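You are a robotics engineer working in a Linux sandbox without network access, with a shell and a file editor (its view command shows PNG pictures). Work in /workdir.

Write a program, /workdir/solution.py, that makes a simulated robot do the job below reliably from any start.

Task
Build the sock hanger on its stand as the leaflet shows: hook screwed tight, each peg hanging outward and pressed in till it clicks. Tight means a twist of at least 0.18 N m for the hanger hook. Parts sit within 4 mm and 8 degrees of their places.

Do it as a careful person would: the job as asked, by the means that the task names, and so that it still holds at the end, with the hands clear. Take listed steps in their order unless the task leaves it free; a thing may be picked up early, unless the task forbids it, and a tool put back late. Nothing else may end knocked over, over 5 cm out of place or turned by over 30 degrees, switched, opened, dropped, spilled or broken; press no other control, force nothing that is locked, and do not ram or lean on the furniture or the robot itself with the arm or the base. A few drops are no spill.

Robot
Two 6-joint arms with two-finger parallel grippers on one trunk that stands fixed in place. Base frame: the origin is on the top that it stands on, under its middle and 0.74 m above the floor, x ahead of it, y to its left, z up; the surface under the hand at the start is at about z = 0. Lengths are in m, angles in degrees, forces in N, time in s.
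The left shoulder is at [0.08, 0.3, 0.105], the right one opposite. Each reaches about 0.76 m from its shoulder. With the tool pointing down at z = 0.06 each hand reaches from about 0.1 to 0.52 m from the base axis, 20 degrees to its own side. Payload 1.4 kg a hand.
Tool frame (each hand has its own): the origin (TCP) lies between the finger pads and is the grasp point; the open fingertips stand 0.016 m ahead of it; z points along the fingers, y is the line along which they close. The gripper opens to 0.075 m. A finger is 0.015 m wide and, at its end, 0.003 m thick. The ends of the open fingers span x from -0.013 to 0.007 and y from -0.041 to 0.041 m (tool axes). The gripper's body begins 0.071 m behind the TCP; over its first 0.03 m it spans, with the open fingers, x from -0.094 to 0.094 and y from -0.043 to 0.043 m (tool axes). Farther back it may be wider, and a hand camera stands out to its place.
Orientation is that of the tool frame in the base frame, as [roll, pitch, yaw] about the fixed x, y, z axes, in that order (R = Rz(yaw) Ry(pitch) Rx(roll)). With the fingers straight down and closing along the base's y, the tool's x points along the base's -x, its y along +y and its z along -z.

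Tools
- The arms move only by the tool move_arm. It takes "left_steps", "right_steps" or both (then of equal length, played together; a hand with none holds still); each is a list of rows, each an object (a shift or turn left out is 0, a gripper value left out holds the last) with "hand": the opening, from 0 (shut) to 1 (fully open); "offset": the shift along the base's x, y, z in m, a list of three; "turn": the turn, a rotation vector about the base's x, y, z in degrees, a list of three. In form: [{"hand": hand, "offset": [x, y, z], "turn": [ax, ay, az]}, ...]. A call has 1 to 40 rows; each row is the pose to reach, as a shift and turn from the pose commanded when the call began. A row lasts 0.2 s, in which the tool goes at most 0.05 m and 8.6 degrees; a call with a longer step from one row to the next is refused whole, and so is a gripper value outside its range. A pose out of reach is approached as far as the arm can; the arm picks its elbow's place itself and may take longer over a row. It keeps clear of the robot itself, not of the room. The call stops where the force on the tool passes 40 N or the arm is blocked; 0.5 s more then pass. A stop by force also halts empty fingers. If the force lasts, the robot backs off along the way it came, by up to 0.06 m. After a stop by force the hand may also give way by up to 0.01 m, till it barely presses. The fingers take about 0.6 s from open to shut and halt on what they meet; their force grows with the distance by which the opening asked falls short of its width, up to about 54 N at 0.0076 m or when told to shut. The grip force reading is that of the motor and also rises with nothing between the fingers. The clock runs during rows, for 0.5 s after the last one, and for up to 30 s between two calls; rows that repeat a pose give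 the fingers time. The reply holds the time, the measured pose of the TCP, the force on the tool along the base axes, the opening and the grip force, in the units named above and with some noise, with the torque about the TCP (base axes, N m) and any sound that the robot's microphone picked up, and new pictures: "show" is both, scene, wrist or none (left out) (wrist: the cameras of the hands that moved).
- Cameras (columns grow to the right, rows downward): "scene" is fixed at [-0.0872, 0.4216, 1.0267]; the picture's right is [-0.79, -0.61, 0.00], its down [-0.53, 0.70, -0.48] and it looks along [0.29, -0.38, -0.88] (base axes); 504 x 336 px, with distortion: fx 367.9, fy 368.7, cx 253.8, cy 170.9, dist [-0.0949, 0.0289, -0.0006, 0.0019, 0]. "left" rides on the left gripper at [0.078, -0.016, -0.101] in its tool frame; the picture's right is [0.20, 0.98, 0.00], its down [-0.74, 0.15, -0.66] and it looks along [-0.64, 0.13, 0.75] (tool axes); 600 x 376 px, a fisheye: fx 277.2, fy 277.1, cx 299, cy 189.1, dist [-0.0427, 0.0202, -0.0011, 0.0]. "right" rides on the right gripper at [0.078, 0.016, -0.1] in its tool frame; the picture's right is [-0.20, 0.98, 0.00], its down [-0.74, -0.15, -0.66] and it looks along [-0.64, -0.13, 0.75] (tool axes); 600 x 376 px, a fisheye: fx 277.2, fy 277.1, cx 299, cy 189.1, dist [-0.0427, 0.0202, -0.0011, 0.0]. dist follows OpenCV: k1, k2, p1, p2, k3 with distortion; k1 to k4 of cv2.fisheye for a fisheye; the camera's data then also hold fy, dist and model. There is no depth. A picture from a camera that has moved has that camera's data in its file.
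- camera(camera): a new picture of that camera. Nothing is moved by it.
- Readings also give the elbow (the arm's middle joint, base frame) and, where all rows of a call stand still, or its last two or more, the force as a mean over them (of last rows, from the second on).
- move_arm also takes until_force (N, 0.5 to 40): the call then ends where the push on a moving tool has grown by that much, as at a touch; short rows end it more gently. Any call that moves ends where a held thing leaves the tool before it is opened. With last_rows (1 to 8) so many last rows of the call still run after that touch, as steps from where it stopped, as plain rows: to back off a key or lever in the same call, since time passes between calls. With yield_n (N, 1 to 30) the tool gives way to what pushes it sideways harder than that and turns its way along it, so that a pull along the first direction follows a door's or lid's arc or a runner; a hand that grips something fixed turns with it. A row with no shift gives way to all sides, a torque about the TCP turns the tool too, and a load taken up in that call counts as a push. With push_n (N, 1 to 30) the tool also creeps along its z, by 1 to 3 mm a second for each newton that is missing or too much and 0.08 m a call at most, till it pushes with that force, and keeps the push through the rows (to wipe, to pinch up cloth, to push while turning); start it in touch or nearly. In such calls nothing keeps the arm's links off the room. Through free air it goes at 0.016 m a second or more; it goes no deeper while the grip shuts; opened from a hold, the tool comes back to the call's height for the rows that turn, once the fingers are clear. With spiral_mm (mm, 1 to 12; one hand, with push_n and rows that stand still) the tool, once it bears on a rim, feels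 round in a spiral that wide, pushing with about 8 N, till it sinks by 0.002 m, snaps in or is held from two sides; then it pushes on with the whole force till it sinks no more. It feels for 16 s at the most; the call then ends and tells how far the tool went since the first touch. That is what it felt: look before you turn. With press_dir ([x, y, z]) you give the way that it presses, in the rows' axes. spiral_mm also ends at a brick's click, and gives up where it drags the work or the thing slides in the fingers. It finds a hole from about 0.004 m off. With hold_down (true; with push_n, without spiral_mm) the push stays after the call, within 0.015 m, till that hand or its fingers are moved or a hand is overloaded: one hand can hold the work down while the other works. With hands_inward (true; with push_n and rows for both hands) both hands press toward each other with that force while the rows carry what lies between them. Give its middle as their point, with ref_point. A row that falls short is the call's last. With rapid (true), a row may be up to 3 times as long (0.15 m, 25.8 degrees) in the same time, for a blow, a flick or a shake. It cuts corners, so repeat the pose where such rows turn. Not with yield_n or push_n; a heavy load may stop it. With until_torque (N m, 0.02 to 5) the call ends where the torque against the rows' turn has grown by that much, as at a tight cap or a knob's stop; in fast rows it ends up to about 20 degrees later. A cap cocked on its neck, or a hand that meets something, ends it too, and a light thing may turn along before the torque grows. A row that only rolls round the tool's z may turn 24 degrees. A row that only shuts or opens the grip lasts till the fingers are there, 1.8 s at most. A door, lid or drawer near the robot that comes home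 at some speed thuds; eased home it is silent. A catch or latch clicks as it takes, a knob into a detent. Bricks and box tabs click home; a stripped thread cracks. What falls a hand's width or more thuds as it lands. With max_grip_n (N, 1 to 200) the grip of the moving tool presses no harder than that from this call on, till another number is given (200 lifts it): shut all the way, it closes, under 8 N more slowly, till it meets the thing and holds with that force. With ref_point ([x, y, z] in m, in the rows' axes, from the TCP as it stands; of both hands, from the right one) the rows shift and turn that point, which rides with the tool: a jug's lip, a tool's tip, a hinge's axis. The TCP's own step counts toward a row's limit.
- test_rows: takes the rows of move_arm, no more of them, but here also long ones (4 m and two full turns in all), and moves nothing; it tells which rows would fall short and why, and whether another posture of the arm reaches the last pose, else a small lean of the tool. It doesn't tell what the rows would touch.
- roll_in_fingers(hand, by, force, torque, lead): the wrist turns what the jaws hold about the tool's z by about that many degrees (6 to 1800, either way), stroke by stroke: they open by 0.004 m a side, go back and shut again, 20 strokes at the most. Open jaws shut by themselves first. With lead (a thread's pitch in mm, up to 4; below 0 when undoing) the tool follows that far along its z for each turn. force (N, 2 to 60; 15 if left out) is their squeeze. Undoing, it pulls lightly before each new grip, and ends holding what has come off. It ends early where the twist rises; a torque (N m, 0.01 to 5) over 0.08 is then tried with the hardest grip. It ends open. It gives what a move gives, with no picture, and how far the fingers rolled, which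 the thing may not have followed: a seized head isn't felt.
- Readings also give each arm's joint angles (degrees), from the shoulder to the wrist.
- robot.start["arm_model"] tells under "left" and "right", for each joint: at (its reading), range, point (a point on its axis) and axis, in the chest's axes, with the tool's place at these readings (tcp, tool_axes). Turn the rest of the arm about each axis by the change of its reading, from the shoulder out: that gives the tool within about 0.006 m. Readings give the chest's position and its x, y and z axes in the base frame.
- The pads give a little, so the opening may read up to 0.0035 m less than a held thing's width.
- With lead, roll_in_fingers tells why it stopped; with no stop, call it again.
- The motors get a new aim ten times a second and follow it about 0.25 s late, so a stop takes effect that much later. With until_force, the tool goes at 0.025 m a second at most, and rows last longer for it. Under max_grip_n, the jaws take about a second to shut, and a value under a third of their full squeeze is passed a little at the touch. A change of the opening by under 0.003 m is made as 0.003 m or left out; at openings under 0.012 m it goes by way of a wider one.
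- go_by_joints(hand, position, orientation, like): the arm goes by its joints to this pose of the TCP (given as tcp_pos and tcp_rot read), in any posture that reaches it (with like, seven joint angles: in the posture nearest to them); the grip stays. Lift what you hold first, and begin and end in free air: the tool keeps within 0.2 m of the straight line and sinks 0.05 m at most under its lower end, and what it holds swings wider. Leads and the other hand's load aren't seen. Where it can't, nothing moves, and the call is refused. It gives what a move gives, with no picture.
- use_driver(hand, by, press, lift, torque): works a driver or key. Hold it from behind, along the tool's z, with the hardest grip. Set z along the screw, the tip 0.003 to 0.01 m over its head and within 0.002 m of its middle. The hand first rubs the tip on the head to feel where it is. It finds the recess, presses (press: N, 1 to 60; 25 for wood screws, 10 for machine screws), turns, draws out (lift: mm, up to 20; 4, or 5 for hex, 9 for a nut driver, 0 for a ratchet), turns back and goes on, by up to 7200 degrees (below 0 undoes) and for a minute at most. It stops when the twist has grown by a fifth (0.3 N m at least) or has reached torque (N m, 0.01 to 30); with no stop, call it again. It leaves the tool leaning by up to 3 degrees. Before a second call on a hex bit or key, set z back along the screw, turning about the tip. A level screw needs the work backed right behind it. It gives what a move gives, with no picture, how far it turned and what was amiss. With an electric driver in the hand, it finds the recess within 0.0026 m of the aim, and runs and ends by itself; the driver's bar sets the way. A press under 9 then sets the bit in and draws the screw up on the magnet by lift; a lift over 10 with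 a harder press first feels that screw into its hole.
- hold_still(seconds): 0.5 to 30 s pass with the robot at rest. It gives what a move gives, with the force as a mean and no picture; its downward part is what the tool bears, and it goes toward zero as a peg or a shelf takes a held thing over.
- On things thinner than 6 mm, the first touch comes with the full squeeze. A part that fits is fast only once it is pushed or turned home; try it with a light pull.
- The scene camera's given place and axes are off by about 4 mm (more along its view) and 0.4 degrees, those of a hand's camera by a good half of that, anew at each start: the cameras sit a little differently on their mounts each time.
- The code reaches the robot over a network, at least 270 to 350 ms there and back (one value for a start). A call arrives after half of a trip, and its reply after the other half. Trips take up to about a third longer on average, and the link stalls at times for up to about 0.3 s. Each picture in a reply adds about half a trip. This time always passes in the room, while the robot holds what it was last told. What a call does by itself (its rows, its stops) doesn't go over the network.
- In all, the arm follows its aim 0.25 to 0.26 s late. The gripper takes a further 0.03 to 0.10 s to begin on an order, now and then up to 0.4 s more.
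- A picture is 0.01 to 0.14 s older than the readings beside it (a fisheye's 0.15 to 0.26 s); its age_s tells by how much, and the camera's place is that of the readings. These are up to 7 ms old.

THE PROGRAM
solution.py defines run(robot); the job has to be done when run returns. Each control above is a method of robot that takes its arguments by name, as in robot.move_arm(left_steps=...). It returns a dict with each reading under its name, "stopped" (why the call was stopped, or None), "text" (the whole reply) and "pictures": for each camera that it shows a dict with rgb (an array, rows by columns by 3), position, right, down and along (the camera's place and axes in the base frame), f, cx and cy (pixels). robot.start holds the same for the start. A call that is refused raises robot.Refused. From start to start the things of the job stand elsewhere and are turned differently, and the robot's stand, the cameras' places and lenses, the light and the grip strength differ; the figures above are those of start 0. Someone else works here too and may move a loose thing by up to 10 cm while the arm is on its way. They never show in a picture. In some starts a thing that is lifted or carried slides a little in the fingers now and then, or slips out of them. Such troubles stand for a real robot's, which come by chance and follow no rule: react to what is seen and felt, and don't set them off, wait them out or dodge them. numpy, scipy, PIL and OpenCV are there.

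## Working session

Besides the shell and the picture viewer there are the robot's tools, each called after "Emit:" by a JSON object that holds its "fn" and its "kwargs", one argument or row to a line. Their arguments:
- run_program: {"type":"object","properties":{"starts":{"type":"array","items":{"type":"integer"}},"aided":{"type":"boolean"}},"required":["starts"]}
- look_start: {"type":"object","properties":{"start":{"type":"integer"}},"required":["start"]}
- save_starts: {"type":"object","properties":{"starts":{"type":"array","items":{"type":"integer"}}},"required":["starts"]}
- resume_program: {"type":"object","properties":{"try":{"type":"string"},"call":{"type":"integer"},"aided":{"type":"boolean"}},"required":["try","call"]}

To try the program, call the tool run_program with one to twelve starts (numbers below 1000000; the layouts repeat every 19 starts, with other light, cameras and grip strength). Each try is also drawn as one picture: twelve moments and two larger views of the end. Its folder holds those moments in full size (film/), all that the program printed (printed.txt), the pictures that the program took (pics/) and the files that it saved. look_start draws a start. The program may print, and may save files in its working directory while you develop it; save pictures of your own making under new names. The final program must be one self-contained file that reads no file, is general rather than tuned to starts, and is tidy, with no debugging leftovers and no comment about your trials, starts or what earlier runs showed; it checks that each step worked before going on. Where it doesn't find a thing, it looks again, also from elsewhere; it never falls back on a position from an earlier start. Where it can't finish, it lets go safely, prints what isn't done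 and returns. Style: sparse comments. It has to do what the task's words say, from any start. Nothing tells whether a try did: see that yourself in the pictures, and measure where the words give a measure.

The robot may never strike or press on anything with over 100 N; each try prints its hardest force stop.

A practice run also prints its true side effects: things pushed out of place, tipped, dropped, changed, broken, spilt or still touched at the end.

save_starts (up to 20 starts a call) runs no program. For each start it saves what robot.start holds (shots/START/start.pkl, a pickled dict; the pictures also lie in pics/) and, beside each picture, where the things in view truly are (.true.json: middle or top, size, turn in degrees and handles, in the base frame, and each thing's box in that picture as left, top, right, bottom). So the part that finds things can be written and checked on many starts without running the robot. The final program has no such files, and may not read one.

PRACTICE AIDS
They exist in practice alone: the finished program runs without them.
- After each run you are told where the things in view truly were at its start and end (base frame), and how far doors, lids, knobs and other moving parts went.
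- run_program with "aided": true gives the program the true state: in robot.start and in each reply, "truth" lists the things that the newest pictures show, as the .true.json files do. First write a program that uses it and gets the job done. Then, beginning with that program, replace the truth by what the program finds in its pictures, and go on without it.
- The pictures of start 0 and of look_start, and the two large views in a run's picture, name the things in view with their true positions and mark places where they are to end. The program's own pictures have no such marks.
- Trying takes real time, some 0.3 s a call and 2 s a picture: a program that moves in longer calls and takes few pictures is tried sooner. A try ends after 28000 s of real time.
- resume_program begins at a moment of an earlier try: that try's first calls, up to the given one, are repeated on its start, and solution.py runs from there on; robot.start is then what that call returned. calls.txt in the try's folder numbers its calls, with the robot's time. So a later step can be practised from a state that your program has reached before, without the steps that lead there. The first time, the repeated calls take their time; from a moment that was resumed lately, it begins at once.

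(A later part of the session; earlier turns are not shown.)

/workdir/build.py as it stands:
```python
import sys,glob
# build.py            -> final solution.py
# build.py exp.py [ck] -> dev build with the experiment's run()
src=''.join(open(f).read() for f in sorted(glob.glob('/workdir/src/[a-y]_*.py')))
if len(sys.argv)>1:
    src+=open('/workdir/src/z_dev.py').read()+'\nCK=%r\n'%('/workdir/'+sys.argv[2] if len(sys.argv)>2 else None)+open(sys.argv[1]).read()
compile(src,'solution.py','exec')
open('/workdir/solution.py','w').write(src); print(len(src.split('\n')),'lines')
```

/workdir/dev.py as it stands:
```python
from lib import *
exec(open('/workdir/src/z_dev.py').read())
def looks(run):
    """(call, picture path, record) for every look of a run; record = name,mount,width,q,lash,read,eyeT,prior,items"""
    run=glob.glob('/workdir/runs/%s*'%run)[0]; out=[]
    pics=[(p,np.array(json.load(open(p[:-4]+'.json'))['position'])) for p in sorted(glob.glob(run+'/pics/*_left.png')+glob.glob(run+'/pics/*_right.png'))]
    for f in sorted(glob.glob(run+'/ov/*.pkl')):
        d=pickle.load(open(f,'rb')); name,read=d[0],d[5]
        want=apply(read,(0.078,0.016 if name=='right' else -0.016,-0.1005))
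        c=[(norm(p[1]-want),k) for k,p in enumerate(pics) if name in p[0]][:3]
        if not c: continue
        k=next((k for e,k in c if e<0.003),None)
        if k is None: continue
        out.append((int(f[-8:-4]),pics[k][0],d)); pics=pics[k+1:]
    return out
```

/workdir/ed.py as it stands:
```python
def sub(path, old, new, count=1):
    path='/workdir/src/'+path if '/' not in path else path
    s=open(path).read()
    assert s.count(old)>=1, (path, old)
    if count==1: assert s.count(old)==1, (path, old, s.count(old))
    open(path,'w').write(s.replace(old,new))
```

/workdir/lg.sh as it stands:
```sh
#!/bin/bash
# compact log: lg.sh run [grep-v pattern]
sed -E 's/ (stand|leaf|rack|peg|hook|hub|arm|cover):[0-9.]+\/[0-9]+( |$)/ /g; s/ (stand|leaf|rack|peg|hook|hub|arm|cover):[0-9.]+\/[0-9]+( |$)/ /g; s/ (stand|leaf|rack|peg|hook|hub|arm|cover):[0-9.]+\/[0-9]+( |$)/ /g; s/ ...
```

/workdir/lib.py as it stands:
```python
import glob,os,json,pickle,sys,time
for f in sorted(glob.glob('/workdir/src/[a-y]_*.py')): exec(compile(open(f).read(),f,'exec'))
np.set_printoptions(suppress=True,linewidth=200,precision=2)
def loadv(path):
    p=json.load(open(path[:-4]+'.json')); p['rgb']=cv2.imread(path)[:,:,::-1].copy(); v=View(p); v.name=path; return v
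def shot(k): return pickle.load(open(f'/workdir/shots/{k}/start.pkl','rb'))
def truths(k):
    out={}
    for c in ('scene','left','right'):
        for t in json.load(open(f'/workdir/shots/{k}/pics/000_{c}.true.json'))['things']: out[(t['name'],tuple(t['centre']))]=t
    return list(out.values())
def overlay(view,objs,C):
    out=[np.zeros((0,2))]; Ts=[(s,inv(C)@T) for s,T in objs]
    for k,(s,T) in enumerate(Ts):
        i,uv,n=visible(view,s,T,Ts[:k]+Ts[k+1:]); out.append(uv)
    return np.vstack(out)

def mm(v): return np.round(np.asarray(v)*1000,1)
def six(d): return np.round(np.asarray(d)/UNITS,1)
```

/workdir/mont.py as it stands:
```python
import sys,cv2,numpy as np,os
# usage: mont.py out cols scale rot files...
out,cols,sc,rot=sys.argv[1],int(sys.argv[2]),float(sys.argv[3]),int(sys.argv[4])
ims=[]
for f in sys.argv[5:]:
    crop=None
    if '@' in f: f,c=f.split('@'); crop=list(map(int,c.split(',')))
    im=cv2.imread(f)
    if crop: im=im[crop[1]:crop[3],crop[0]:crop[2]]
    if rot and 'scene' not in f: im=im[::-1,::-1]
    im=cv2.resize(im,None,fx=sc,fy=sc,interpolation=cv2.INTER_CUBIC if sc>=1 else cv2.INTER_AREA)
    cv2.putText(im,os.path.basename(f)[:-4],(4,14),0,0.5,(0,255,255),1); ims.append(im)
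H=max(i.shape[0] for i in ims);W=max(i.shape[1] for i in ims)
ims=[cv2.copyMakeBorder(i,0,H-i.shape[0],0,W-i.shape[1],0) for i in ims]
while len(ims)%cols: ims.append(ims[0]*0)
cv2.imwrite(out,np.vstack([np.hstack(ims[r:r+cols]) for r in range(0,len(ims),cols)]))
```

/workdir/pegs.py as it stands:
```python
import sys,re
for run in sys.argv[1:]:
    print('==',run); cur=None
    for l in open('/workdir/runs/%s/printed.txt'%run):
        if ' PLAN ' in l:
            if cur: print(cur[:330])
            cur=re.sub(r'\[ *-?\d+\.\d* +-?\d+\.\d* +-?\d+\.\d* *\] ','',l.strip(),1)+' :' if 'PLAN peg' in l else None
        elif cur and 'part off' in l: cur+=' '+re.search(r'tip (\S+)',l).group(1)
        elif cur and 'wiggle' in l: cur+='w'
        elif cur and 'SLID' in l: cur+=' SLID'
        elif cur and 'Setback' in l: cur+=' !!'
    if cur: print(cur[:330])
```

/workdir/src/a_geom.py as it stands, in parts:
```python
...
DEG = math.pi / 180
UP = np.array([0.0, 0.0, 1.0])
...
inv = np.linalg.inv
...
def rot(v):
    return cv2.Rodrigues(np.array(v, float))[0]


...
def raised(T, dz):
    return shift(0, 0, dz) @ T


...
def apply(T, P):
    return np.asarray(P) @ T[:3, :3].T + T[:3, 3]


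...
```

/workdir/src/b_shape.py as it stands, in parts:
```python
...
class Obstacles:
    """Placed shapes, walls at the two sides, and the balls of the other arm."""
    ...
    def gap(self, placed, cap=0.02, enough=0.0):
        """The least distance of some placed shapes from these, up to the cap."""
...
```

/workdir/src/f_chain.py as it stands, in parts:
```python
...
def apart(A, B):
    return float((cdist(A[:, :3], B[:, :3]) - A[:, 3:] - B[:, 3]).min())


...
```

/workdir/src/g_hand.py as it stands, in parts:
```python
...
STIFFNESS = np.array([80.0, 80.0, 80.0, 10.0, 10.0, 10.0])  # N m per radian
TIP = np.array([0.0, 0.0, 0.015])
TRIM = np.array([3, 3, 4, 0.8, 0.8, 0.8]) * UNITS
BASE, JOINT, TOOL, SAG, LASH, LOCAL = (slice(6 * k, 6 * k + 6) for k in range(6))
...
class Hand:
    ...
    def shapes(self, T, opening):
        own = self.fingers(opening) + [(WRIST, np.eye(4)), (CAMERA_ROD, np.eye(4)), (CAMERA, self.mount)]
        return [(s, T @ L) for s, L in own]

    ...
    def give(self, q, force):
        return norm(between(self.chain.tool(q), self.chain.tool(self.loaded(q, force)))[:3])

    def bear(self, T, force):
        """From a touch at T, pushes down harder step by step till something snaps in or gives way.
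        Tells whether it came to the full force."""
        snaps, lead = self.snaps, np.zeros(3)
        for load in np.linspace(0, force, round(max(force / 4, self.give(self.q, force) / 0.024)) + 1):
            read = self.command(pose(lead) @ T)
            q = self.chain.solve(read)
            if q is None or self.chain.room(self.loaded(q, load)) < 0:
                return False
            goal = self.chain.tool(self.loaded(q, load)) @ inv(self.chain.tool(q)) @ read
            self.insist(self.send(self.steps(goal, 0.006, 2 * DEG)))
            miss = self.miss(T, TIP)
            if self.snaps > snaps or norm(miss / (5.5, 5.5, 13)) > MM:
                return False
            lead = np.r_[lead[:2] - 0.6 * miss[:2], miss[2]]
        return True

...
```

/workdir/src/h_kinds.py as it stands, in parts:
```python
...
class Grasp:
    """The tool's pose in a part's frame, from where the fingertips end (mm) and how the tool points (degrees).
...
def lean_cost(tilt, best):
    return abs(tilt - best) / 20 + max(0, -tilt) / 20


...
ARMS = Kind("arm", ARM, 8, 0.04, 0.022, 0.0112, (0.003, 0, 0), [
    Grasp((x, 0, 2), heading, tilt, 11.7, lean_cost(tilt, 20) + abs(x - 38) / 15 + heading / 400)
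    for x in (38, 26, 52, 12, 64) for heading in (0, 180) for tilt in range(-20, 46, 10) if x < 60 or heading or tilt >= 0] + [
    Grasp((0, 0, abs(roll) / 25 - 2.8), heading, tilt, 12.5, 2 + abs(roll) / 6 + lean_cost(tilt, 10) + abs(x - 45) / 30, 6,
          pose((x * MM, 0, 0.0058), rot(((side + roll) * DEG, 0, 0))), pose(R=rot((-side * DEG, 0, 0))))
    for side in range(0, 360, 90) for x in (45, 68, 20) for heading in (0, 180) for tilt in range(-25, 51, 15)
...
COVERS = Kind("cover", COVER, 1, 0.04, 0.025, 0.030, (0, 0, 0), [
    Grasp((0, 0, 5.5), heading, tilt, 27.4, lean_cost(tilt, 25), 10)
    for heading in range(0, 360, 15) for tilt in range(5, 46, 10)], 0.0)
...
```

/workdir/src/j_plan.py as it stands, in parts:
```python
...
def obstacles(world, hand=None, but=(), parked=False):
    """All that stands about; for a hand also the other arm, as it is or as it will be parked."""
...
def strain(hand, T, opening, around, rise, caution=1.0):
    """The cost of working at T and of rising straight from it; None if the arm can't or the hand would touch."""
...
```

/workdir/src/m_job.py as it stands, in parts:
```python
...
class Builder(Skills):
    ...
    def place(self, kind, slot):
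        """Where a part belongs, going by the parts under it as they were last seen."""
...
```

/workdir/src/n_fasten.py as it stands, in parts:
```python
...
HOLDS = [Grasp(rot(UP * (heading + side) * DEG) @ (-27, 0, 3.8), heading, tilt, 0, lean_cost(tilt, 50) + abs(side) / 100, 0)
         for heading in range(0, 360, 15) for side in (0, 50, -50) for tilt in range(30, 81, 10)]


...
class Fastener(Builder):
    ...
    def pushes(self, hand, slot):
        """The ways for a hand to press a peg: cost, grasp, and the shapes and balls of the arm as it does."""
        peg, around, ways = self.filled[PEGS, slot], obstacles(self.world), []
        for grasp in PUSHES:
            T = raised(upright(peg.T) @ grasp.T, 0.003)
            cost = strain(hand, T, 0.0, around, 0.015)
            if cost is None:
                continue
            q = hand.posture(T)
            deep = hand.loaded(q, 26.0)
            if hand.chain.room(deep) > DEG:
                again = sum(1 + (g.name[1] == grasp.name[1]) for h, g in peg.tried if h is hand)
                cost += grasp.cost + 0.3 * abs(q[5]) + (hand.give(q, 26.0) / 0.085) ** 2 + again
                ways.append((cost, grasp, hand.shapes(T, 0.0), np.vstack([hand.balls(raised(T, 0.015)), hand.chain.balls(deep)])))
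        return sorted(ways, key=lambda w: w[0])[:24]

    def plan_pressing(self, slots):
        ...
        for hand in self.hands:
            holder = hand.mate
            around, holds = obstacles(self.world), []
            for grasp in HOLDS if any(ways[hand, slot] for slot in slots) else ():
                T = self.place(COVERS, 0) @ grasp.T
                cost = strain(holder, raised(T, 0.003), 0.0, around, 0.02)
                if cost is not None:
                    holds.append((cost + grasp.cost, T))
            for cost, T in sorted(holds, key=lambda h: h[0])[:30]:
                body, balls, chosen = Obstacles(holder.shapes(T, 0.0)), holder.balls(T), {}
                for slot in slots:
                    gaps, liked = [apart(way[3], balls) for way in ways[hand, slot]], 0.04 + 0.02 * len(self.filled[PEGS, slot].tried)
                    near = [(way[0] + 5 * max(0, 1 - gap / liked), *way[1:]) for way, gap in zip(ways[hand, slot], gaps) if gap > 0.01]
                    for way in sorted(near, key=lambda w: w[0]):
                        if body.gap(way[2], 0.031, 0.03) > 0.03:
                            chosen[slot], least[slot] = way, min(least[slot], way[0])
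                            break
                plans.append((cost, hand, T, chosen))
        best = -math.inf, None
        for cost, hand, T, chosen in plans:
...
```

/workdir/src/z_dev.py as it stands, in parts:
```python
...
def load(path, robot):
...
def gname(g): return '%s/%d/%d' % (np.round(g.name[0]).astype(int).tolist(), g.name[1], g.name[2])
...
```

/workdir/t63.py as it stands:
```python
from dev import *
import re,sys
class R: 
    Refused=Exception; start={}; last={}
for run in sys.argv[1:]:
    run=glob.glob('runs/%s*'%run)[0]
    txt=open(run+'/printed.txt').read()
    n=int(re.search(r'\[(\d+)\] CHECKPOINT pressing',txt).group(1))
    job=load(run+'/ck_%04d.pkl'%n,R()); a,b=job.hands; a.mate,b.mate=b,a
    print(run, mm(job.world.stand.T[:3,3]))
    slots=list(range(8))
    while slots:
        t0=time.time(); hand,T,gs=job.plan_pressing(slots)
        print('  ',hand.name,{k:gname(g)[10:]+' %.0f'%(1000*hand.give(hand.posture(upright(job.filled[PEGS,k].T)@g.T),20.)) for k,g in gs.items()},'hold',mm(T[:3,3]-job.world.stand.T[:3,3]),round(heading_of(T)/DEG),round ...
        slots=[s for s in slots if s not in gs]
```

```bash
cd /workdir && cat > t64.py <<'EOF'
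from dev import *
import re,sys
class R: 
    Refused=Exception; start={}; last={}
run=glob.glob('runs/029_start7621')[0]
job=load(run+'/ck_0405.pkl',R()); a,b=job.hands; a.mate,b.mate=b,a
H=[Grasp(rot(UP*way*DEG)@(r,0,-0.4),way+180+side,tilt,0,0.5+lean_cost(tilt,50)+abs(side)/200,0) for r in (58,72) for way in range(0,360,45) for side in range(-135,136,15) for tilt in range(30,81,10)]
hand=job.hands[0]; holder=hand.mate
around,holds=obstacles(job.world),[]
for grasp in H+HOLDS:
    T=job.place(COVERS,0)@grasp.T
    cost=strain(holder,raised(T,.003),0.,around,.02)
    if cost is not None: holds.append((cost+grasp.cost,T,grasp))
print(len(holds))
W={s:job.pushes(hand,s) for s in (2,3,4)}
for cost,T,g in sorted(holds,key=lambda h:h[0]):
    body,balls=Obstacles(holder.shapes(T,0.)),holder.balls(T)
    out=[]
    for s in W:
        lever=94-np.array(g.name[0])@rot(UP*s*45*DEG)[:,0]
        ok=[(gname(w[1])[10:],round(float(w[0]),1),round(1000*apart(w[3],balls))) for w in W[s] if apart(w[3],balls)>0.01 and body.gap(w[2],.031,.03)>.03]
        if ok and lever>50: out.append((s,round(lever),ok[:3]))
    if out: print('  ',round(cost,1),gname(g),out)
EOF
python3 t64.py
```

```text
121
   1.1 [0, 58, 0]/270/50 [(4, 94, [('330/50', 4.8, 11)])]
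   1.1 [0, 72, 0]/255/50 [(4, 94, [('330/50', 4.8, 14)])]
   1.1 [0, 72, 0]/270/50 [(4, 94, [('330/40', 4.0, 22), ('330/50', 4.8, 24)])]
   1.2 [0, 72, 0]/285/50 [(4, 94, [('330/50', 4.8, 21)])]
   1.2 [0, 58, 0]/255/50 [(4, 94, [('330/50', 4.8, 10)])]
   1.4 [51, 51, 0]/300/50 [(4, 145, [('330/40', 4.0, 10)])]
   1.5 [0, 72, 0]/270/60 [(4, 94, [('330/30', 3.3, 25), ('330/40', 4.0, 23), ('330/50', 4.8, 25)])]
   1.6 [0, 58, 0]/270/60 [(4, 94, [('330/30', 3.3, 14), ('330/50', 4.8, 11)])]
   1.6 [0, 72, 0]/255/60 [(4, 94, [('330/40', 4.0, 22), ('330/50', 4.8, 25)])]
   1.6 [0, 58, 0]/285/60 [(4, 94, [('330/50', 4.8, 11)])]
   1.7 [0, 58, 0]/255/60 [(4, 94, [('330/40', 4.0, 10), ('330/50', 4.8, 11)])]
   1.7 [0, 72, 0]/285/60 [(4, 94, [('90/20', 2.5, 19), ('330/30', 3.3, 17), ('330/40', 4.0, 22)])]
   1.8 [0, 72, 0]/300/60 [(4, 94, [('330/40', 4.0, 12), ('330/50', 4.8, 22)])]
   1.9 [51, 51, 0]/300/60 [(4, 145, [('330/30', 3.3, 16), ('330/40', 4.0, 10)])]
   2.0 [51, 51, 0]/315/60 [(4, 145, [('330/40', 4.0, 17)])]
   2.0 [41, 41, 0]/315/60 [(4, 135, [('330/40', 4.0, 10)])]
   2.1 [41, 41, 0]/285/60 [(4, 135, [('330/30', 3.3, 11)])]
   2.1 [24, 11, 4]/255/70 [(3, 103, [('120/30', 2.8, 17), ('330/-10', 4.3, 10)])]
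   2.3 [41, 41, 0]/270/70 [(3, 94, [('330/-10', 4.3, 14)]), (4, 135, [('330/30', 3.3, 14)])]
   2.4 [-58, 0, 0]/315/70 [(2, 94, [('0/-10', 3.6, 19)])]
   2.5 [51, 51, 0]/285/70 [(3, 94, [('150/30', 3.5, 11), ('330/-10', 4.3, 11)]), (4, 145, [('90/30', 3.0, 16), ('330/30', 3.3, 30), ('90/40', 3.9, 13)])]
   2.5 [-72, 0, 0]/315/60 [(2, 94, [('60/30', 2.6, 21), ('210/20', 3.0, 12), ('60/40', 3.4, 22)])]
   2.6 [58, 0, 0]/270/70 [(3, 135, [('120/20', 1.9, 23), ('150/20', 2.7, 10), ('120/30', 2.8, 11)]), (4, 152, [('60/30', 3.7, 12), ('330/50', 4.8, 19), ('90/60', 5.5, 11)])]
   2.6 [51, 51, 0]/270/70 [(4, 145, [('330/30', 3.3, 13), ('60/30', 3.7, 18), ('330/40', 4.0, 14)])]
   2.6 [51, 51, 0]/315/70 [(4, 145, [('330/40', 4.0, 16)])]
   2.6 [51, 51, 0]/300/70 [(4, 145, [('90/20', 2.5, 26), ('330/30', 3.3, 17), ('330/40', 4.0, 11)])]
   2.7 [72, 0, 0]/270/70 [(3, 145, [('120/20', 1.9, 24), ('120/30', 2.8, 16), ('300/0', 3.6, 11)]), (4, 166, [('330/50', 4.8, 13), ('60/40', 5.0, 12)])]
   2.7 [0, 72, 0]/315/70 [(4, 94, [('330/50', 4.8, 16)])]
   2.7 [-72, 0, 0]/315/70 [(2, 94, [('30/30', 2.7, 12), ('210/20', 3.0, 19), ('120/30', 3.0, 57)])]
   2.7 [58, 0, 0]/270/60 [(3, 135, [('120/20', 1.9, 12)])]
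   2.8 [72, 0, 0]/255/70 [(3, 145, [('120/30', 2.8, 13), ('120/40', 3.7, 20), ('300/-10', 4.4, 14)])]
   3.9 [-41, -41, 0]/315/70 [(2, 135, [('60/20', 1.8, 23), ('60/30', 2.6, 29), ('150/30', 2.7, 24)])]
```

```bash
cd /workdir && cat > _e.py <<'EOF'
from ed import sub
sub('g_hand.py', '''        for load in np.linspace(0, force, round(max(force / 4, self.give(self.q, force) / 0.024)) + 1):''',
 '''        most = 0.088 / self.give(self.q, 1.0)  # an arm that rests farther from its aim counts as blocked
        for load in sorted({load if load > SNAP else min(load, most) for load in np.linspace(0, force, round(force / 4) + 1)}):''')
sub('g_hand.py', '''TIP = np.array([0.0, 0.0, 0.015])
''', '''SNAP = 22.0  # N, enough to make a peg snap in
TIP = np.array([0.0, 0.0, 0.015])
''')
sub('n_fasten.py', '''         for heading in range(0, 360, 15) for side in (0, 50, -50) for tilt in range(30, 81, 10)]
''', '''         for heading in range(0, 360, 15) for side in (0, 50, -50) for tilt in range(30, 81, 10)] + [
         Grasp(rot(UP * way * DEG) @ (-72, 0, -0.4), way + side, tilt, 0, 1 + lean_cost(tilt, 50) + abs(side) / 200, 0)
         for way in range(0, 360, 45) for side in range(-90, 91, 15) for tilt in range(40, 71, 10)]
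''')
sub('n_fasten.py', '''(hand.give(q, 26.0) / 0.085) ** 2 + again''', '''(hand.give(q, 26.0) / 0.085) ** 2 + (5 * (deep - q)[4]) ** 2 + again''')
sub('n_fasten.py', '''            for cost, T in sorted(holds, key=lambda h: h[0])[:30]:
                body, balls, chosen = Obstacles(holder.shapes(T, 0.0)), holder.balls(T), {}
                for slot in slots:
''', '''            for cost, T in sorted(holds, key=lambda h: h[0])[:80]:
                body, balls, chosen = Obstacles(holder.shapes(T, 0.0)), holder.balls(T), {}
                for slot in [slot for slot in slots if apply(inv(self.place(ARMS, slot)) @ T, TIP)[0] < 0.004]:
''')
EOF
python3 _e.py; python3 t63.py 029_start7621 029_start5726 028_start5927 026_start66; sed -n '/def plan_pressing/,/def hold_down/p' src/n_fasten.py
```

```text
runs/029_start7621 [376.3 275.8   0. ]
   left {0: '240/10 35', 4: '90/20 68', 5: '300/20 69', 6: '270/20 65', 7: '270/10 45'} hold [-56.2 -62.2 115.6] 61 60 73 5.6s
   left {1: '180/10 32', 2: '120/30 83'} hold [ 52.1 -63.7 113.7] 91 70 70 4.2s
   left {3: '120/20 60'} hold [-61.3  40.7 113.7] 46 70 84 3.3s
runs/029_start5726 [376.6  21.8   0. ]
   left {0: '240/20 58', 1: '180/10 36', 2: '120/30 80', 6: '270/50 113', 7: '300/20 71'} hold [  0.4 -82.7 116.8] 103 50 32 7.8s
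   right {3: '120/10 47', 4: '120/10 53', 5: '60/20 84'} hold [  1.2  38.4 121. ] -92 50 33 5.5s
runs/028_start5927 [385.1  20.1   0. ]
   left {0: '180/10 38', 1: '120/20 61', 5: '300/40 126', 6: '270/20 74', 7: '240/10 46'} hold [ -4.4 -84.8 115.3] 87 60 35 7.6s
   right {2: '180/20 52', 3: '120/20 57', 4: '60/20 71'} hold [ 11.4  36.4 121. ] -108 50 29 5.2s
runs/026_start66 [387.3  64.8   0. ]
   left {0: '240/10 34', 1: '150/30 77', 5: '300/30 97', 6: '270/20 69', 7: '240/10 43'} hold [ -5.8 -81.1 116.5] 59 50 53 7.7s
   right {2: '240/20 56', 3: '120/20 68', 4: '90/30 105'} hold [  1.1  40.5 119.2] -91 60 32 5.3s
    def plan_pressing(self, slots):
        """The hand to press, the pose in which the other holds the hanger down, and a grasp for each slot it is to do."""
        ways = {(hand, slot): self.pushes(hand, slot) for hand in self.hands for slot in slots}
        plans, least = [], dict.fromkeys(slots, math.inf)
        for hand in self.hands:
            holder = hand.mate
            around, holds = obstacles(self.world), []
            for grasp in HOLDS if any(ways[hand, slot] for slot in slots) else ():
                T = self.place(COVERS, 0) @ grasp.T
                cost = strain(holder, raised(T, 0.003), 0.0, around, 0.02)
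                if cost is not None:
                    holds.append((cost + grasp.cost, T))
            for cost, T in sorted(holds, key=lambda h: h[0])[:80]:
                body, balls, chosen = Obstacles(holder.shapes(T, 0.0)), holder.balls(T), {}
                for slot in [slot for slot in slots if apply(inv(self.place(ARMS, slot)) @ T, TIP)[0] < 0.004]:
                    gaps, liked = [apart(way[3], balls) for way in ways[hand, slot]], 0.04 + 0.02 * len(self.filled[PEGS, slot].tried)
                    near = [(way[0] + 5 * max(0, 1 - gap / liked), *way[1:]) for way, gap in zip(ways[hand, slot], gaps) if gap > 0.01]
                    for way in sorted(near, key=lambda w: w[0]):
                        if body.gap(way[2], 0.031, 0.03) > 0.03:
                            chosen[slot], least[slot] = way, min(least[slot], way[0])
                            break
                plans.append((cost, hand, T, chosen))
        best = -math.inf, None
        for cost, hand, T, chosen in plans:
            good = {slot: way for slot, way in chosen.items() if way[0] < least[slot] + 1.5}
            worth = sum(4 + least[slot] - way[0] for slot, way in good.items()) - cost
            if good and worth > best[0]:
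                best = worth, (hand, T, {slot: way[1] for slot, way in good.items()})
        if best[1] is None:
            raise Trouble("no way to press the last pegs")
        return best[1]

    def hold_down(self, hand, T):
```

```bash
cd /workdir && cat > _e.py <<'EOF'
from ed import sub
sub('n_fasten.py', '''way + side, tilt, 0, 1 + lean_cost''', '''way + side, tilt, 0, 4 + lean_cost''')
sub('n_fasten.py', '''                    near = [(way[0] + 5 * max(0, 1 - gap / liked), *way[1:]) for way, gap in zip(ways[hand, slot], gaps) if gap > 0.01]
''', '''                    near = [(way[0] + cost / 2 + 5 * max(0, 1 - gap / liked), *way[1:])
                            for way, gap in zip(ways[hand, slot], gaps) if gap > 0.01]
''')
sub('n_fasten.py', '''                plans.append((cost, hand, T, chosen))''', '''                plans.append((hand, T, chosen))''')
sub('n_fasten.py', '''        for cost, hand, T, chosen in plans:''', '''        for hand, T, chosen in plans:''')
sub('n_fasten.py', ''' for slot, way in good.items()) - cost
''', ''' for slot, way in good.items())
''')
sub('n_fasten.py', '''key=lambda h: h[0])[:80]:''', '''key=lambda h: h[0]):''')
EOF
python3 _e.py; python3 t63.py 029_start7621 029_start5726 028_start5927 026_start66; for k in 12 13; do (timeout 500 python3 mock.py $k 2>&1 | grep -E "RESULT|Setback|Error|Traceback|PRESS " | head -20) & done; wait
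```

```text
runs/029_start7621 [376.3 275.8   0. ]
   left {0: '240/10 35', 1: '270/0 36', 6: '270/20 65', 7: '270/10 45'} hold [  0.9 -39.2 119.8] 91 60 67 6.5s
   right {2: '180/40 131', 3: '120/40 130'} hold [-19.3  33.5 121.3] -59 50 25 4.8s
   left {4: '90/20 68', 5: '300/20 69'} hold [-56.2 -62.2 115.6] 61 60 73 3.5s
runs/029_start5726 [376.6  21.8   0. ]
   left {0: '240/20 58', 1: '270/10 35', 6: '300/40 124', 7: '300/20 71'} hold [-20.1 -32.3 121. ] 58 50 56 8.4s
   right {2: '180/30 71', 3: '180/10 47', 4: '120/10 53', 5: '60/20 84'} hold [ 11.5  38.4 119.5] -107 60 31 6.7s
runs/028_start5927 [385.1  20.1   0. ]
   right {2: '210/20 48', 3: '120/20 57', 4: '90/20 70', 5: '60/40 122'} hold [-18.5  35.5 119.5] -63 60 52 8.3s
   left {0: '180/10 38', 1: '120/30 86', 6: '270/20 74', 7: '240/10 46'} hold [  8.2 -39.  119.5] 102 60 34 6.5s
runs/026_start66 [387.3  64.8   0. ]
   left {0: '180/10 35', 1: '120/30 81', 6: '300/20 71', 7: '240/10 43'} hold [ 10.6 -38.1 119.2] 104 60 41 7.7s
   right {2: '240/20 56', 3: '120/20 68', 4: '90/30 105'} hold [  1.1  40.5 119.2] -91 60 32 5.9s
   left {5: '300/30 97'} hold [-34.1 -19.1 119.2] 29 60 58 4.3s
[297] PRESS left {2: '[0, 0, 0]/300/30', 3: '[0, 0, 0]/270/20', 4: '[0, 0, 0]/270/10', 5: '[0, 0, 0]/270/10'} hold [-19.7 -34.7 119.6] 60 60
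[346] PRESS right {0: '[0, 0, 0]/120/40', 7: '[0, 0, 0]/180/40'} hold [-19.4  33.  121.1] -60 50
[375] PRESS left {1: '[0, 0, 0]/330/30'} hold [-79.  -12.9 113.5] 60 70
[394] PRESS left {6: '[0, 0, 0]/210/10'} hold [  0.6 -84.9 115.4] 90 60
RESULT 12 [] 423 calls 770.1 s 58
[296] PRESS left {0: '[0, 0, 0]/300/30', 1: '[0, 0, 0]/270/20', 2: '[0, 0, 0]/270/10', 3: '[0, 0, 0]/270/10'} hold [-20.1 -34.5 119.6] 60 60
[345] PRESS left {4: '[0, 0, 0]/150/20', 5: '[0, 0, 0]/150/40'} hold [ 28.  -25.3 117.7] 105 70
[373] PRESS right {6: '[0, 0, 0]/180/40'} hold [-26.9  27.2 121.1] -45 50
[392] PRESS left {7: '[0, 0, 0]/330/30'} hold [-60.3 -59.8 115.4] 45 60
RESULT 13 [] 422 calls 760.2 s 61
```

```bash
cd /workdir && python3 build.py exp/e6.py && python3 undef.py
```

```text
2637 lines
undefined set()
unknown attrs set()
unused {'state', 'truth', 'CK'}
```

Emit:
{"fn": "run_program", "kwargs": {
  "starts": [7613,6330]
}}

```text
start 7613: the program ran to its end; ended at 1396 s after 547 calls; force stops 0; side effects: none; picture: runs/031_start7613/film.png
truly, at the start (base frame, m): hanger hub middle [0.274, -0.234, 0.031], turned -92.0 degrees; hub cover middle [0.445, -0.179, 0.009], turned -114.0 degrees; hanger arm middle [0.192, 0.353, 0.008], turned -128.0 degrees; hanger arm middle [0.334, 0.488, 0.008], turned -109.0 degrees; hanger arm middle [0.393, 0.481, 0.008], turned -85.0 degrees; hanger arm middle [0.452, 0.481, 0.008], turned -79.0 degrees; hanger arm middle [0.255, 0.613, 0.008], turned -63.0 degrees; hanger arm middle [0.339, 0.636, 0.008], turned -99.0 degrees; hanger arm middle [0.393, 0.613, 0.008], turned -81.0 degrees; hanger arm middle [0.573, 0.62, 0.008], turned -78.0 degrees; hanger hook middle [0.38, -0.009, 0.054], turned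 -120.0 degrees; sock peg middle [0.204, 0.146, 0.042], turned -120.0 degrees; sock peg middle [0.247, 0.12, 0.042], turned -120.0 degrees; sock peg middle [0.29, 0.095, 0.042], turned -120.0 degrees; sock peg middle [0.334, 0.07, 0.042], turned -120.0 degrees; sock peg middle [0.168, 0.083, 0.042], turned -120.0 degrees
truly, at the end (base frame, m): hanger hub middle [0.38, 0.27, 0.101], turned -2.0 degrees; hub cover middle [0.38, 0.27, 0.111], turned -90.0 degrees; hanger arm middle [0.379, 0.195, 0.097], turned -90.0 degrees; hanger arm middle [0.381, 0.345, 0.097], turned 90.0 degrees; hanger arm middle [0.455, 0.269, 0.097], turned 0.0 degrees; hanger arm middle [0.432, 0.216, 0.097], turned -45.0 degrees; hanger arm middle [0.305, 0.271, 0.097], turned -180.0 degrees; hanger arm middle [0.326, 0.217, 0.097], turned -134.0 degrees; hanger arm middle [0.328, 0.324, 0.097], turned 135.0 degrees; hanger arm middle [0.434, 0.322, 0.097], turned 45.0 degrees; hanger hook middle [0.38, 0.27, 0.166], turned -116.0 degrees; sock peg middle [0.379, 0.138, 0.087], turned -90.0 degrees; sock peg middle [0.474, 0.362, 0.087], turned 45.0 degrees; sock peg middle [0.248, 0.271, 0.087], turned 180.0 degrees; sock peg middle [0.287, 0.177, 0.087], turned -135.0 degrees; sock peg middle [0.288, 0.364, 0.087], turned 135.0 degrees
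    bear left miss [-0.4  0.3 -0.1] rot [-0.2 -0.1  0.3] F [ 5.7 -2.4  5.6]
[538]     move_arm stopped: None ['stops so far: 1']
[538]    bear left miss [-1.2 -0.2 -1.9] rot [0.  0.3 0.3] F [-2.5  1.5  5.5]
[539]     move_arm stopped: None ['stops so far: 1']
[539]    bear left miss [-1.4  0.  -2.7] rot [-0.2  0.5  0.3] F [ 1.2 -0.4 12.4]
[540]     move_arm stopped: None ['stops so far: 1']
[540]    bear left miss [-2.5 -1.  -4. ] rot [-0.5  0.8  0.6] F [-4.2  2.8 13.6]
[541]     move_arm stopped: None ['heard: snap', 'stops so far: 1']
[541]    bear left miss [-3.5  0.4 -7. ] rot [-0.7  1.   0.7] F [ 2.  -2.3 20.1]
[542]     move_arm stopped: None ['stops so far: 1']
[543]     move_arm stopped: None ['stops so far: 1']
[543] look left eye [-0.2 -0.1 -0.2 -0.   0.1 -0.1] stand:0.86/406 leaf:0.91/128 hook:0.79/180 peg:0.85/32 peg:0.63/277 peg:0.71/263 peg:0.77/110 peg:0.65/345 peg:0.67/149 cover:0.83/219 arm:0.71/116 arm:0.78/147 arm:0.43/32 arm:0.87/147 arm:0.80/149 arm:0.82/144 arm:0.97/69 arm:0.88/51 hub:0.61/98 0.5s
[543] PRESSED 5 True
[544]     move_arm stopped: None ['stops so far: 1']
[545]     move_arm stopped: None ['stops so far: 1']
[546]     move_arm stopped: None ['stops so far: 1']
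[546] CHECKPOINT straightening the hanger real 2722s sim 1388.5
[546] SKEW -0.52 Mz 0.03
[547]     move_arm stopped: None ['stops so far: 1']
[547] CHECKPOINT end real 2730s sim 1395.4
[547] stand [374.7 264.7   0. ] yaw -0.4 tilt 0.0
[547]    hook 0 [374.6 264.2 120.5] yaw -117.4 tilt 0.4
[547]    peg 4 [372.7 143.3 107.3] yaw -89.7 tilt 0.2
[547]    peg 7 [461.2 347.8 105.7] yaw 44.7 tilt 0.6
[547]    peg 2 [254.5 265.9 105.5] yaw 179.9 tilt 0.4
[547]    peg 3 [288.2 180.8 105.9] yaw -135.6 tilt 0.4
[547]    peg 1 [291.4 350.5 105.6] yaw 134.3 tilt 0.1
[547]    peg 6 [494.5 262.8 105.6] yaw -0.4 tilt 0.4
[547]    peg 5 [457.8 178.1 106.4] yaw -44.4 tilt 0.3
[547]    peg 0 [376.6 384.5 105.9] yaw 86.9 tilt 0.1
[547]    cover 0 [374.4 264.3 102.1] yaw 29.2 tilt 0.2
[547]    arm 4 [372.8 234.9  90. ] yaw -90.0 tilt 0.4
[547]    arm 6 [403.5 263.2  90.1] yaw -0.0 tilt 0.4
[547]    arm 0 [376.6 294.1  90.1] yaw 89.1 tilt 1.1
[547]    arm 7 [396.5 283.9  90.2] yaw 44.6 tilt 0.7
[547]    arm 5 [394.5 242.6  90.2] yaw -44.6 tilt 1.0
[547]    arm 1 [355.2 286.   90.1] yaw 134.4 tilt 1.1
[547]    arm 3 [352.4 244.4  90.2] yaw -134.9 tilt 0.4
[547]    arm 2 [344.8 265.8  90.1] yaw 179.8 tilt 0.2
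[547]    hub 0 [374.5 264.   70. ] yaw 87.8 tilt 0.2
The sock hanger is built.

start 6330: the program ran to its end; ended at 1499 s after 578 calls; force stops 0; side effects: none; picture: runs/031_start6330/film.png
truly, at the start (base frame, m): hanger hub middle [0.234, -0.413, 0.031], turned -98.0 degrees; hub cover middle [0.404, -0.509, 0.009], turned -126.0 degrees; hanger arm middle [0.271, 0.171, 0.008], turned -106.0 degrees; hanger arm middle [0.329, 0.208, 0.008], turned -81.0 degrees; hanger arm middle [0.385, 0.181, 0.008], turned -90.0 degrees; hanger arm middle [0.473, 0.25, 0.008], turned -84.0 degrees; hanger arm middle [0.187, 0.316, 0.008], turned -105.0 degrees; hanger arm middle [0.321, 0.341, 0.008], turned -112.0 degrees; hanger arm middle [0.39, 0.327, 0.008], turned -104.0 degrees; hanger arm middle [0.454, 0.381, 0.008], turned -96.0 degrees; hanger hook middle [0.593, -0.284, 0.054], turned -87.0 degrees; sock peg middle [0.361, -0.25, 0.042], turned -87.0 degrees; sock peg middle [0.411, -0.247, 0.042], turned -87.0 degrees; sock peg middle [0.461, -0.245, 0.042], turned -87.0 degrees; sock peg middle [0.511, -0.243, 0.042], turned -87.0 degrees; sock peg middle [0.364, -0.322, 0.042], turned -87.0 degrees
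truly, at the end (base frame, m): hanger hub middle [0.38, 0.02, 0.101], turned -91.0 degrees; hub cover middle [0.379, 0.02, 0.111], turned -66.0 degrees; hanger arm middle [0.326, -0.032, 0.097], turned -135.0 degrees; hanger arm middle [0.433, -0.033, 0.097], turned -44.0 degrees; hanger arm middle [0.433, 0.073, 0.097], turned 46.0 degrees; hanger arm middle [0.379, -0.055, 0.097], turned -90.0 degrees; hanger arm middle [0.38, 0.096, 0.097], turned 91.0 degrees; hanger arm middle [0.328, 0.075, 0.097], turned 134.0 degrees; hanger arm middle [0.305, 0.021, 0.097], turned 180.0 degrees; hanger arm middle [0.455, 0.019, 0.097], turned -1.0 degrees; hanger hook middle [0.38, 0.02, 0.166], turned -77.0 degrees; sock peg middle [0.287, -0.073, 0.087], turned -135.0 degrees; sock peg middle [0.378, 0.152, 0.087], turned 94.0 degrees; sock peg middle [0.38, -0.111, 0.087], turned -90.0 degrees; sock peg middle [0.472, 0.114, 0.087], turned 45.0 degrees; sock peg middle [0.288, 0.115, 0.087], turned 133.0 degrees
ing the hanger real 2907s sim 1471.1
[569] SKEW -1.56 Mz -0.02
[570] look right eye [-0.1  0.5 -0.5 -0.1  0.   0.1] stand:0.84/146 leaf:0.70/152 rack:0.81/192 peg:0.79/250 peg:0.77/318 peg:0.69/260 peg:0.79/72 peg:0.64/280 cover:0.77/129 hub:0.90/10 arm:0.87/157 arm:0.89/148 arm:0.69/67 arm:0.89/135 arm:0.85/146 hook:0.65/185 0.6s
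[571] STROKE [0, 8, 55]/90/50 z 0.9
[572] look right eye [ 0.4 -0.1  0.2  0.1  0.1 -0.1] stand:0.82/151 leaf:0.72/156 rack:0.85/236 hook:0.65/165 peg:0.82/233 peg:0.76/318 peg:0.65/263 peg:0.75/35 peg:0.62/276 cover:0.79/129 hub:0.74/8 arm:0.90/155 arm:0.85/146 arm:0.87/2 arm:0.52/38 arm:0.92/113 arm:0.87/147 0.5s
[572] SKEW -1.59 Mz -0.01
[572] SKEW -1.59 Mz -0.01
[573] look right eye [ 0.1 -0.1  0.  -0.   0.  -0. ] stand:0.81/151 leaf:0.75/156 rack:0.89/223 hook:0.65/165 peg:0.81/235 peg:0.76/318 peg:0.69/262 peg:0.77/35 peg:0.64/277 cover:0.81/129 hub:0.73/8 arm:0.90/155 arm:0.85/148 arm:1.00/2 arm:0.58/38 arm:0.93/113 arm:0.84/147 0.5s
[573] SKEW -0.63 Mz -0.01
[573] SKEW -0.63 Mz -0.01
[574] look right eye [ 0. -0.  0.  0.  0. -0.] stand:0.80/153 leaf:0.72/159 rack:0.88/227 hook:0.66/165 peg:0.82/235 peg:0.78/318 peg:0.69/262 peg:0.70/35 peg:0.63/275 cover:0.80/129 hub:0.70/7 arm:0.89/155 arm:0.84/148 arm:1.00/2 arm:0.54/38 arm:0.92/114 arm:0.85/147 0.5s
[574] SKEW -0.16 Mz -0.06
[574] SKEW -0.16 Mz -0.06
[578] CHECKPOINT end real 2963s sim 1498.7
[578] stand [377.6  25.3   0. ] yaw 0.5 tilt 0.0
[578]    hook 0 [377.2  25.8 121.1] yaw -81.7 tilt 1.1
[578]    peg 4 [292.7 -59.6 106. ] yaw -135.1 tilt 0.3
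[578]    peg 1 [374.  145.7 106.3] yaw 94.2 tilt 0.1
[578]    peg 5 [377.7 -94.1 106.2] yaw -89.0 tilt 0.1
[578]    peg 0 [459.5 111.5 106.2] yaw 45.5 tilt 0.3
[578]    peg 2 [291.7 110.7 106.9] yaw 133.0 tilt 0.3
[578]    peg 3 [256.9  25.7 106.3] yaw 179.7 tilt 0.1
[578]    peg 7 [496.1  24.8 106.3] yaw 1.9 tilt 1.3
[578]    peg 6 [462.8 -58.2 105.9] yaw -44.6 tilt 0.6
[578]    cover 0 [376.   25.5 102.6] yaw 76.0 tilt 0.2
[578]    hub 0 [376.6  25.6  70.1] yaw 44.6 tilt 0.2
[578]    arm 5 [377.4  -3.5  90.2] yaw -89.3 tilt 1.7
[578]    arm 6 [397.4   5.3  90.4] yaw -43.8 tilt 1.5
[578]    arm 4 [355.6   5.   90.4] yaw -133.9 tilt 1.3
[578]    arm 2 [356.3  47.3  90.3] yaw 134.8 tilt 1.6
[578]    arm 3 [347.3  26.2  90.3] yaw -179.7 tilt 0.1
[578]    arm 7 [405.6  25.2  90.1] yaw -0.2 tilt 0.2
[578]    arm 1 [378.1  55.9  90.3] yaw 91.9 tilt 1.6
[578]    arm 0 [398.   45.6  90.3] yaw 46.5 tilt 1.3
The sock hanger is built.
```

```bash
cd /workdir; for r in 031_start7613 031_start6330; do ./lg.sh $r | grep -E "Setback|ROOM|CHECKPOINT|PRESS|TIGHTEN|SET DOWN|LOSE|SLID|stopped in|snap" | cut -c1-180 | head -60; python3 pegs.py $r | head -20; echo; done; python3 mont.py m.png 2 0.75 0 runs/031_start7613/film.png@0,600,1280,1000 runs/031_start6330/film.png@0,600,1280,1000
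```

```text
[0] CHECKPOINT finding the parts real 0s sim 0.0
[18] ROOM before [534.9 285.8 0. ] yaw -9.5 tilt 0.0
[18] ROOM after [534.9 285.8 0. ] yaw -9.5 tilt 0.0
[18] CHECKPOINT placing hub(s) real 66s sim 60.3
Setback: the hub is not where it was.
[21] LOSE hub [ 265.5 -238.2 0. ] yaw 42.9 tilt 0.2
[29] SET DOWN hub [ 225. -150. 0.] yaw 40.0 tilt 0.0
[51] CHECKPOINT placing arm(s) real 177s sim 157.0
[162] SET DOWN arm [424.2 515. 0. ] yaw 0.0 tilt 0.0
[182] CHECKPOINT placing cover(s) real 627s sim 469.9
[202] CHECKPOINT placing hook(s) real 702s sim 513.3
[215] CHECKPOINT tightening the hook real 758s sim 546.0
[269] move_arm stopped: stopped in row 7 (left hand): the torque grew by the amount asked; the commanded pose is now the measured one ['stopped in row 7 (left hand): the 
[275] TIGHTEN True
[279] CHECKPOINT placing peg(s) real 1173s sim 750.2
[424] CHECKPOINT pressing peg(s) in real 1846s sim 1118.6
[424] PRESS left {0: '[0, 0, 0]/270/10', 1: '[0, 0, 0]/270/10', 6: '[0, 0, 0]/300/30', 7: '[0, 0, 0]/300/20'} hold [-10.7 -36.8 121.1] 73 50
[439] move_arm stopped: None ['heard: snap']
[441] PRESSED 6 True
[450] move_arm stopped: None ['heard: snap']
[452] PRESSED 7 True
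[460] move_arm stopped: None ['heard: snap']
[462] PRESSED 0 True
[471] move_arm stopped: None ['heard: snap']
[473] PRESSED 1 True
[476] PRESS right {3: '[0, 0, 0]/240/40', 4: '[0, 0, 0]/180/40', 5: '[0, 0, 0]/90/50'} hold [-18.5 33.7 121.1] -62 50
[492] move_arm stopped: None ['heard: snap']
[494] PRESSED 3 True
[502] move_arm stopped: stopped in row 14 (right hand): the arm was blocked (hand on something outside); the commanded pose is now the measured one ['heard: snap', 'stops
Setback: the right arm was stopped: stopped in row 14 (right hand): the arm was blocked (hand on something outside); the commanded pose is now the measured one.
[506] PRESS left {2: '[0, 0, 0]/150/20'} hold [ 26.8 -27. 117.6] 103 70
[522] move_arm stopped: None ['heard: snap', 'stops so far: 1']
[524] PRESSED 2 True
[527] PRESS left {5: '[0, 0, 0]/90/30'} hold [-76.7 -11.2 113.5] 73 70
[541] move_arm stopped: None ['heard: snap', 'stops so far: 1']
[543] PRESSED 5 True
[546] CHECKPOINT straightening the hanger real 2722s sim 1388.5
[547] CHECKPOINT end real 2730s sim 1395.4
== 031_start7613
[279] PLAN peg left [0, 0, 0]/90/25 slot 3 : 22.4 16.9 8.2 2.8
[294] PLAN peg left [3, 0, 2]/180/25 slot 2 : 25.7 18.1 6.3 3.0
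[307] PLAN peg left [3, 0, 2]/180/15 slot 1 : 23.4 17.8 7.4 2.9
[321] PLAN peg left [0, 0, 0]/90/25 slot 4 : 25.1 17.9 7.4 1.8
[335] PLAN peg left [0, 0, 0]/90/25 slot 5 : 26.3 14.6 7.2 2.3
[349] PLAN peg left [3, 0, 2]/180/5 slot 0 : 26.2 16.1 8.6 3.5
[366] PLAN peg left [0, 0, 0]/90/5 slot 6 : 25.8 17.6 12.6w 12.7w 7.1 3.3
[386] PLAN peg left [0, 0, 0]/270/25 slot 7 : 26.6 15.2 6.2 1.9
[401] PLAN peg left [3, 0, 2]/0/-5 slot 1 : 22.2 17.4 11.2 12.5 17.6 9.3 3.1 !!

[0] CHECKPOINT finding the parts real 0s sim 0.0
[19] ROOM before [547.6 88.3 0. ] yaw -2.7 tilt 0.0
[19] ROOM after [547.6 88.3 0. ] yaw -2.7 tilt 0.0
[19] CHECKPOINT placing hub(s) real 84s sim 78.0
[42] CHECKPOINT placing arm(s) real 166s sim 141.0
Setback: the arm is not where it was.
[150] LOSE arm [291.3 138.2 0.2] yaw 2.8 tilt 0.1
[167] CHECKPOINT placing cover(s) real 651s sim 471.1
[183] CHECKPOINT placing hook(s) real 715s sim 514.0
[199] CHECKPOINT tightening the hook real 770s sim 552.2
[260] move_arm stopped: stopped in row 8 (right hand): the torque grew by the amount asked; the commanded pose is now the measured one ['stopped in row 8 (right hand): th
[268] TIGHTEN True
[272] CHECKPOINT placing peg(s) real 1226s sim 774.4
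[465] CHECKPOINT pressing peg(s) in real 2040s sim 1245.7
[465] PRESS right {3: '[0, 0, 0]/210/30', 4: '[0, 0, 0]/150/10', 5: '[0, 0, 0]/120/10', 6: '[0, 0, 0]/60/20'} hold [ 10.4 38.4 119.7] -106 60
[480] move_arm stopped: None ['heard: snap']
[482] PRESSED 3 True
[490] move_arm stopped: None ['heard: snap']
[492] PRESSED 4 True
[501] move_arm stopped: None ['heard: snap']
[503] PRESSED 5 True
[513] move_arm stopped: None ['heard: snap']
[515] PRESSED 6 True
[518] PRESS left {0: '[0, 0, 0]/270/20', 1: '[0, 0, 0]/240/10', 2: '[0, 0, 0]/240/10', 7: '[0, 0, 0]/270/50'} hold [-11.4 -38.5 119.4] 74 60
[532] move_arm stopped: None ['heard: snap']
[534] PRESSED 7 True
[544] move_arm stopped: None ['heard: snap']
[546] PRESSED 0 True
[554] move_arm stopped: None ['heard: snap']
[556] PRESSED 1 True
[564] move_arm stopped: None ['heard: snap']
[566] PRESSED 2 True
[569] CHECKPOINT straightening the hanger real 2907s sim 1471.1
[578] CHECKPOINT end real 2963s sim 1498.7
== 031_start6330
[272] PLAN peg right [3, 0, 2]/180/25 slot 4 : 23.3 18.6 9.5 2.9
[290] PLAN peg right [0, 0, 0]/90/25 slot 6 : 24.3 13.7 3.5
[307] PLAN peg right [0, 0, 0]/90/25 slot 5 : 23.8 17.4 6.7 1.9
[321] PLAN peg right [3, 0, 2]/180/25 slot 3 : 26.3 16.5 6.9 1.1
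[336] PLAN peg right [0, 0, 0]/90/55 slot 7 : 25.4 16.8 3.7
[351] PLAN peg left [0, 0, 0]/270/65 slot 0 : 21.0 20.4 12.0w 11.9w 5.7 3.2
[372] PLAN peg right [0, 0, 0]/90/55 slot 7 : 26.4 18.1 5.6 2.1
[392] PLAN peg left [3, 0, 2]/180/25 slot 1 : 28.5 16.8 13.4 12.5 18.9 6.8 3.3
[415] PLAN peg right [3, 0, 2]/180/25 slot 3 : 23.8 18.3 11.2 12.5 16.3 6.8 3.2
[433] PLAN peg right [0, 0, 0]/270/25 slot 2 : 25.0 16.2 6.5 3.7
[449] PLAN peg right [3, 0, 2]/180/25 slot 3 : 26.2 19.0 7.0 3.0
/workdir/pegs.py:7: DeprecationWarning: 'count' is passed as positional argument
  cur=re.sub(r'\[ *-?\d+\.\d* +-?\d+\.\d* +-?\d+\.\d* *\] ','',l.strip(),1)+' :' if 'PLAN peg' in l else None
/workdir/pegs.py:7: DeprecationWarning: 'count' is passed as positional argument
  cur=re.sub(r'\[ *-?\d+\.\d* +-?\d+\.\d* +-?\d+\.\d* *\] ','',l.strip(),1)+' :' if 'PLAN peg' in l else None
```

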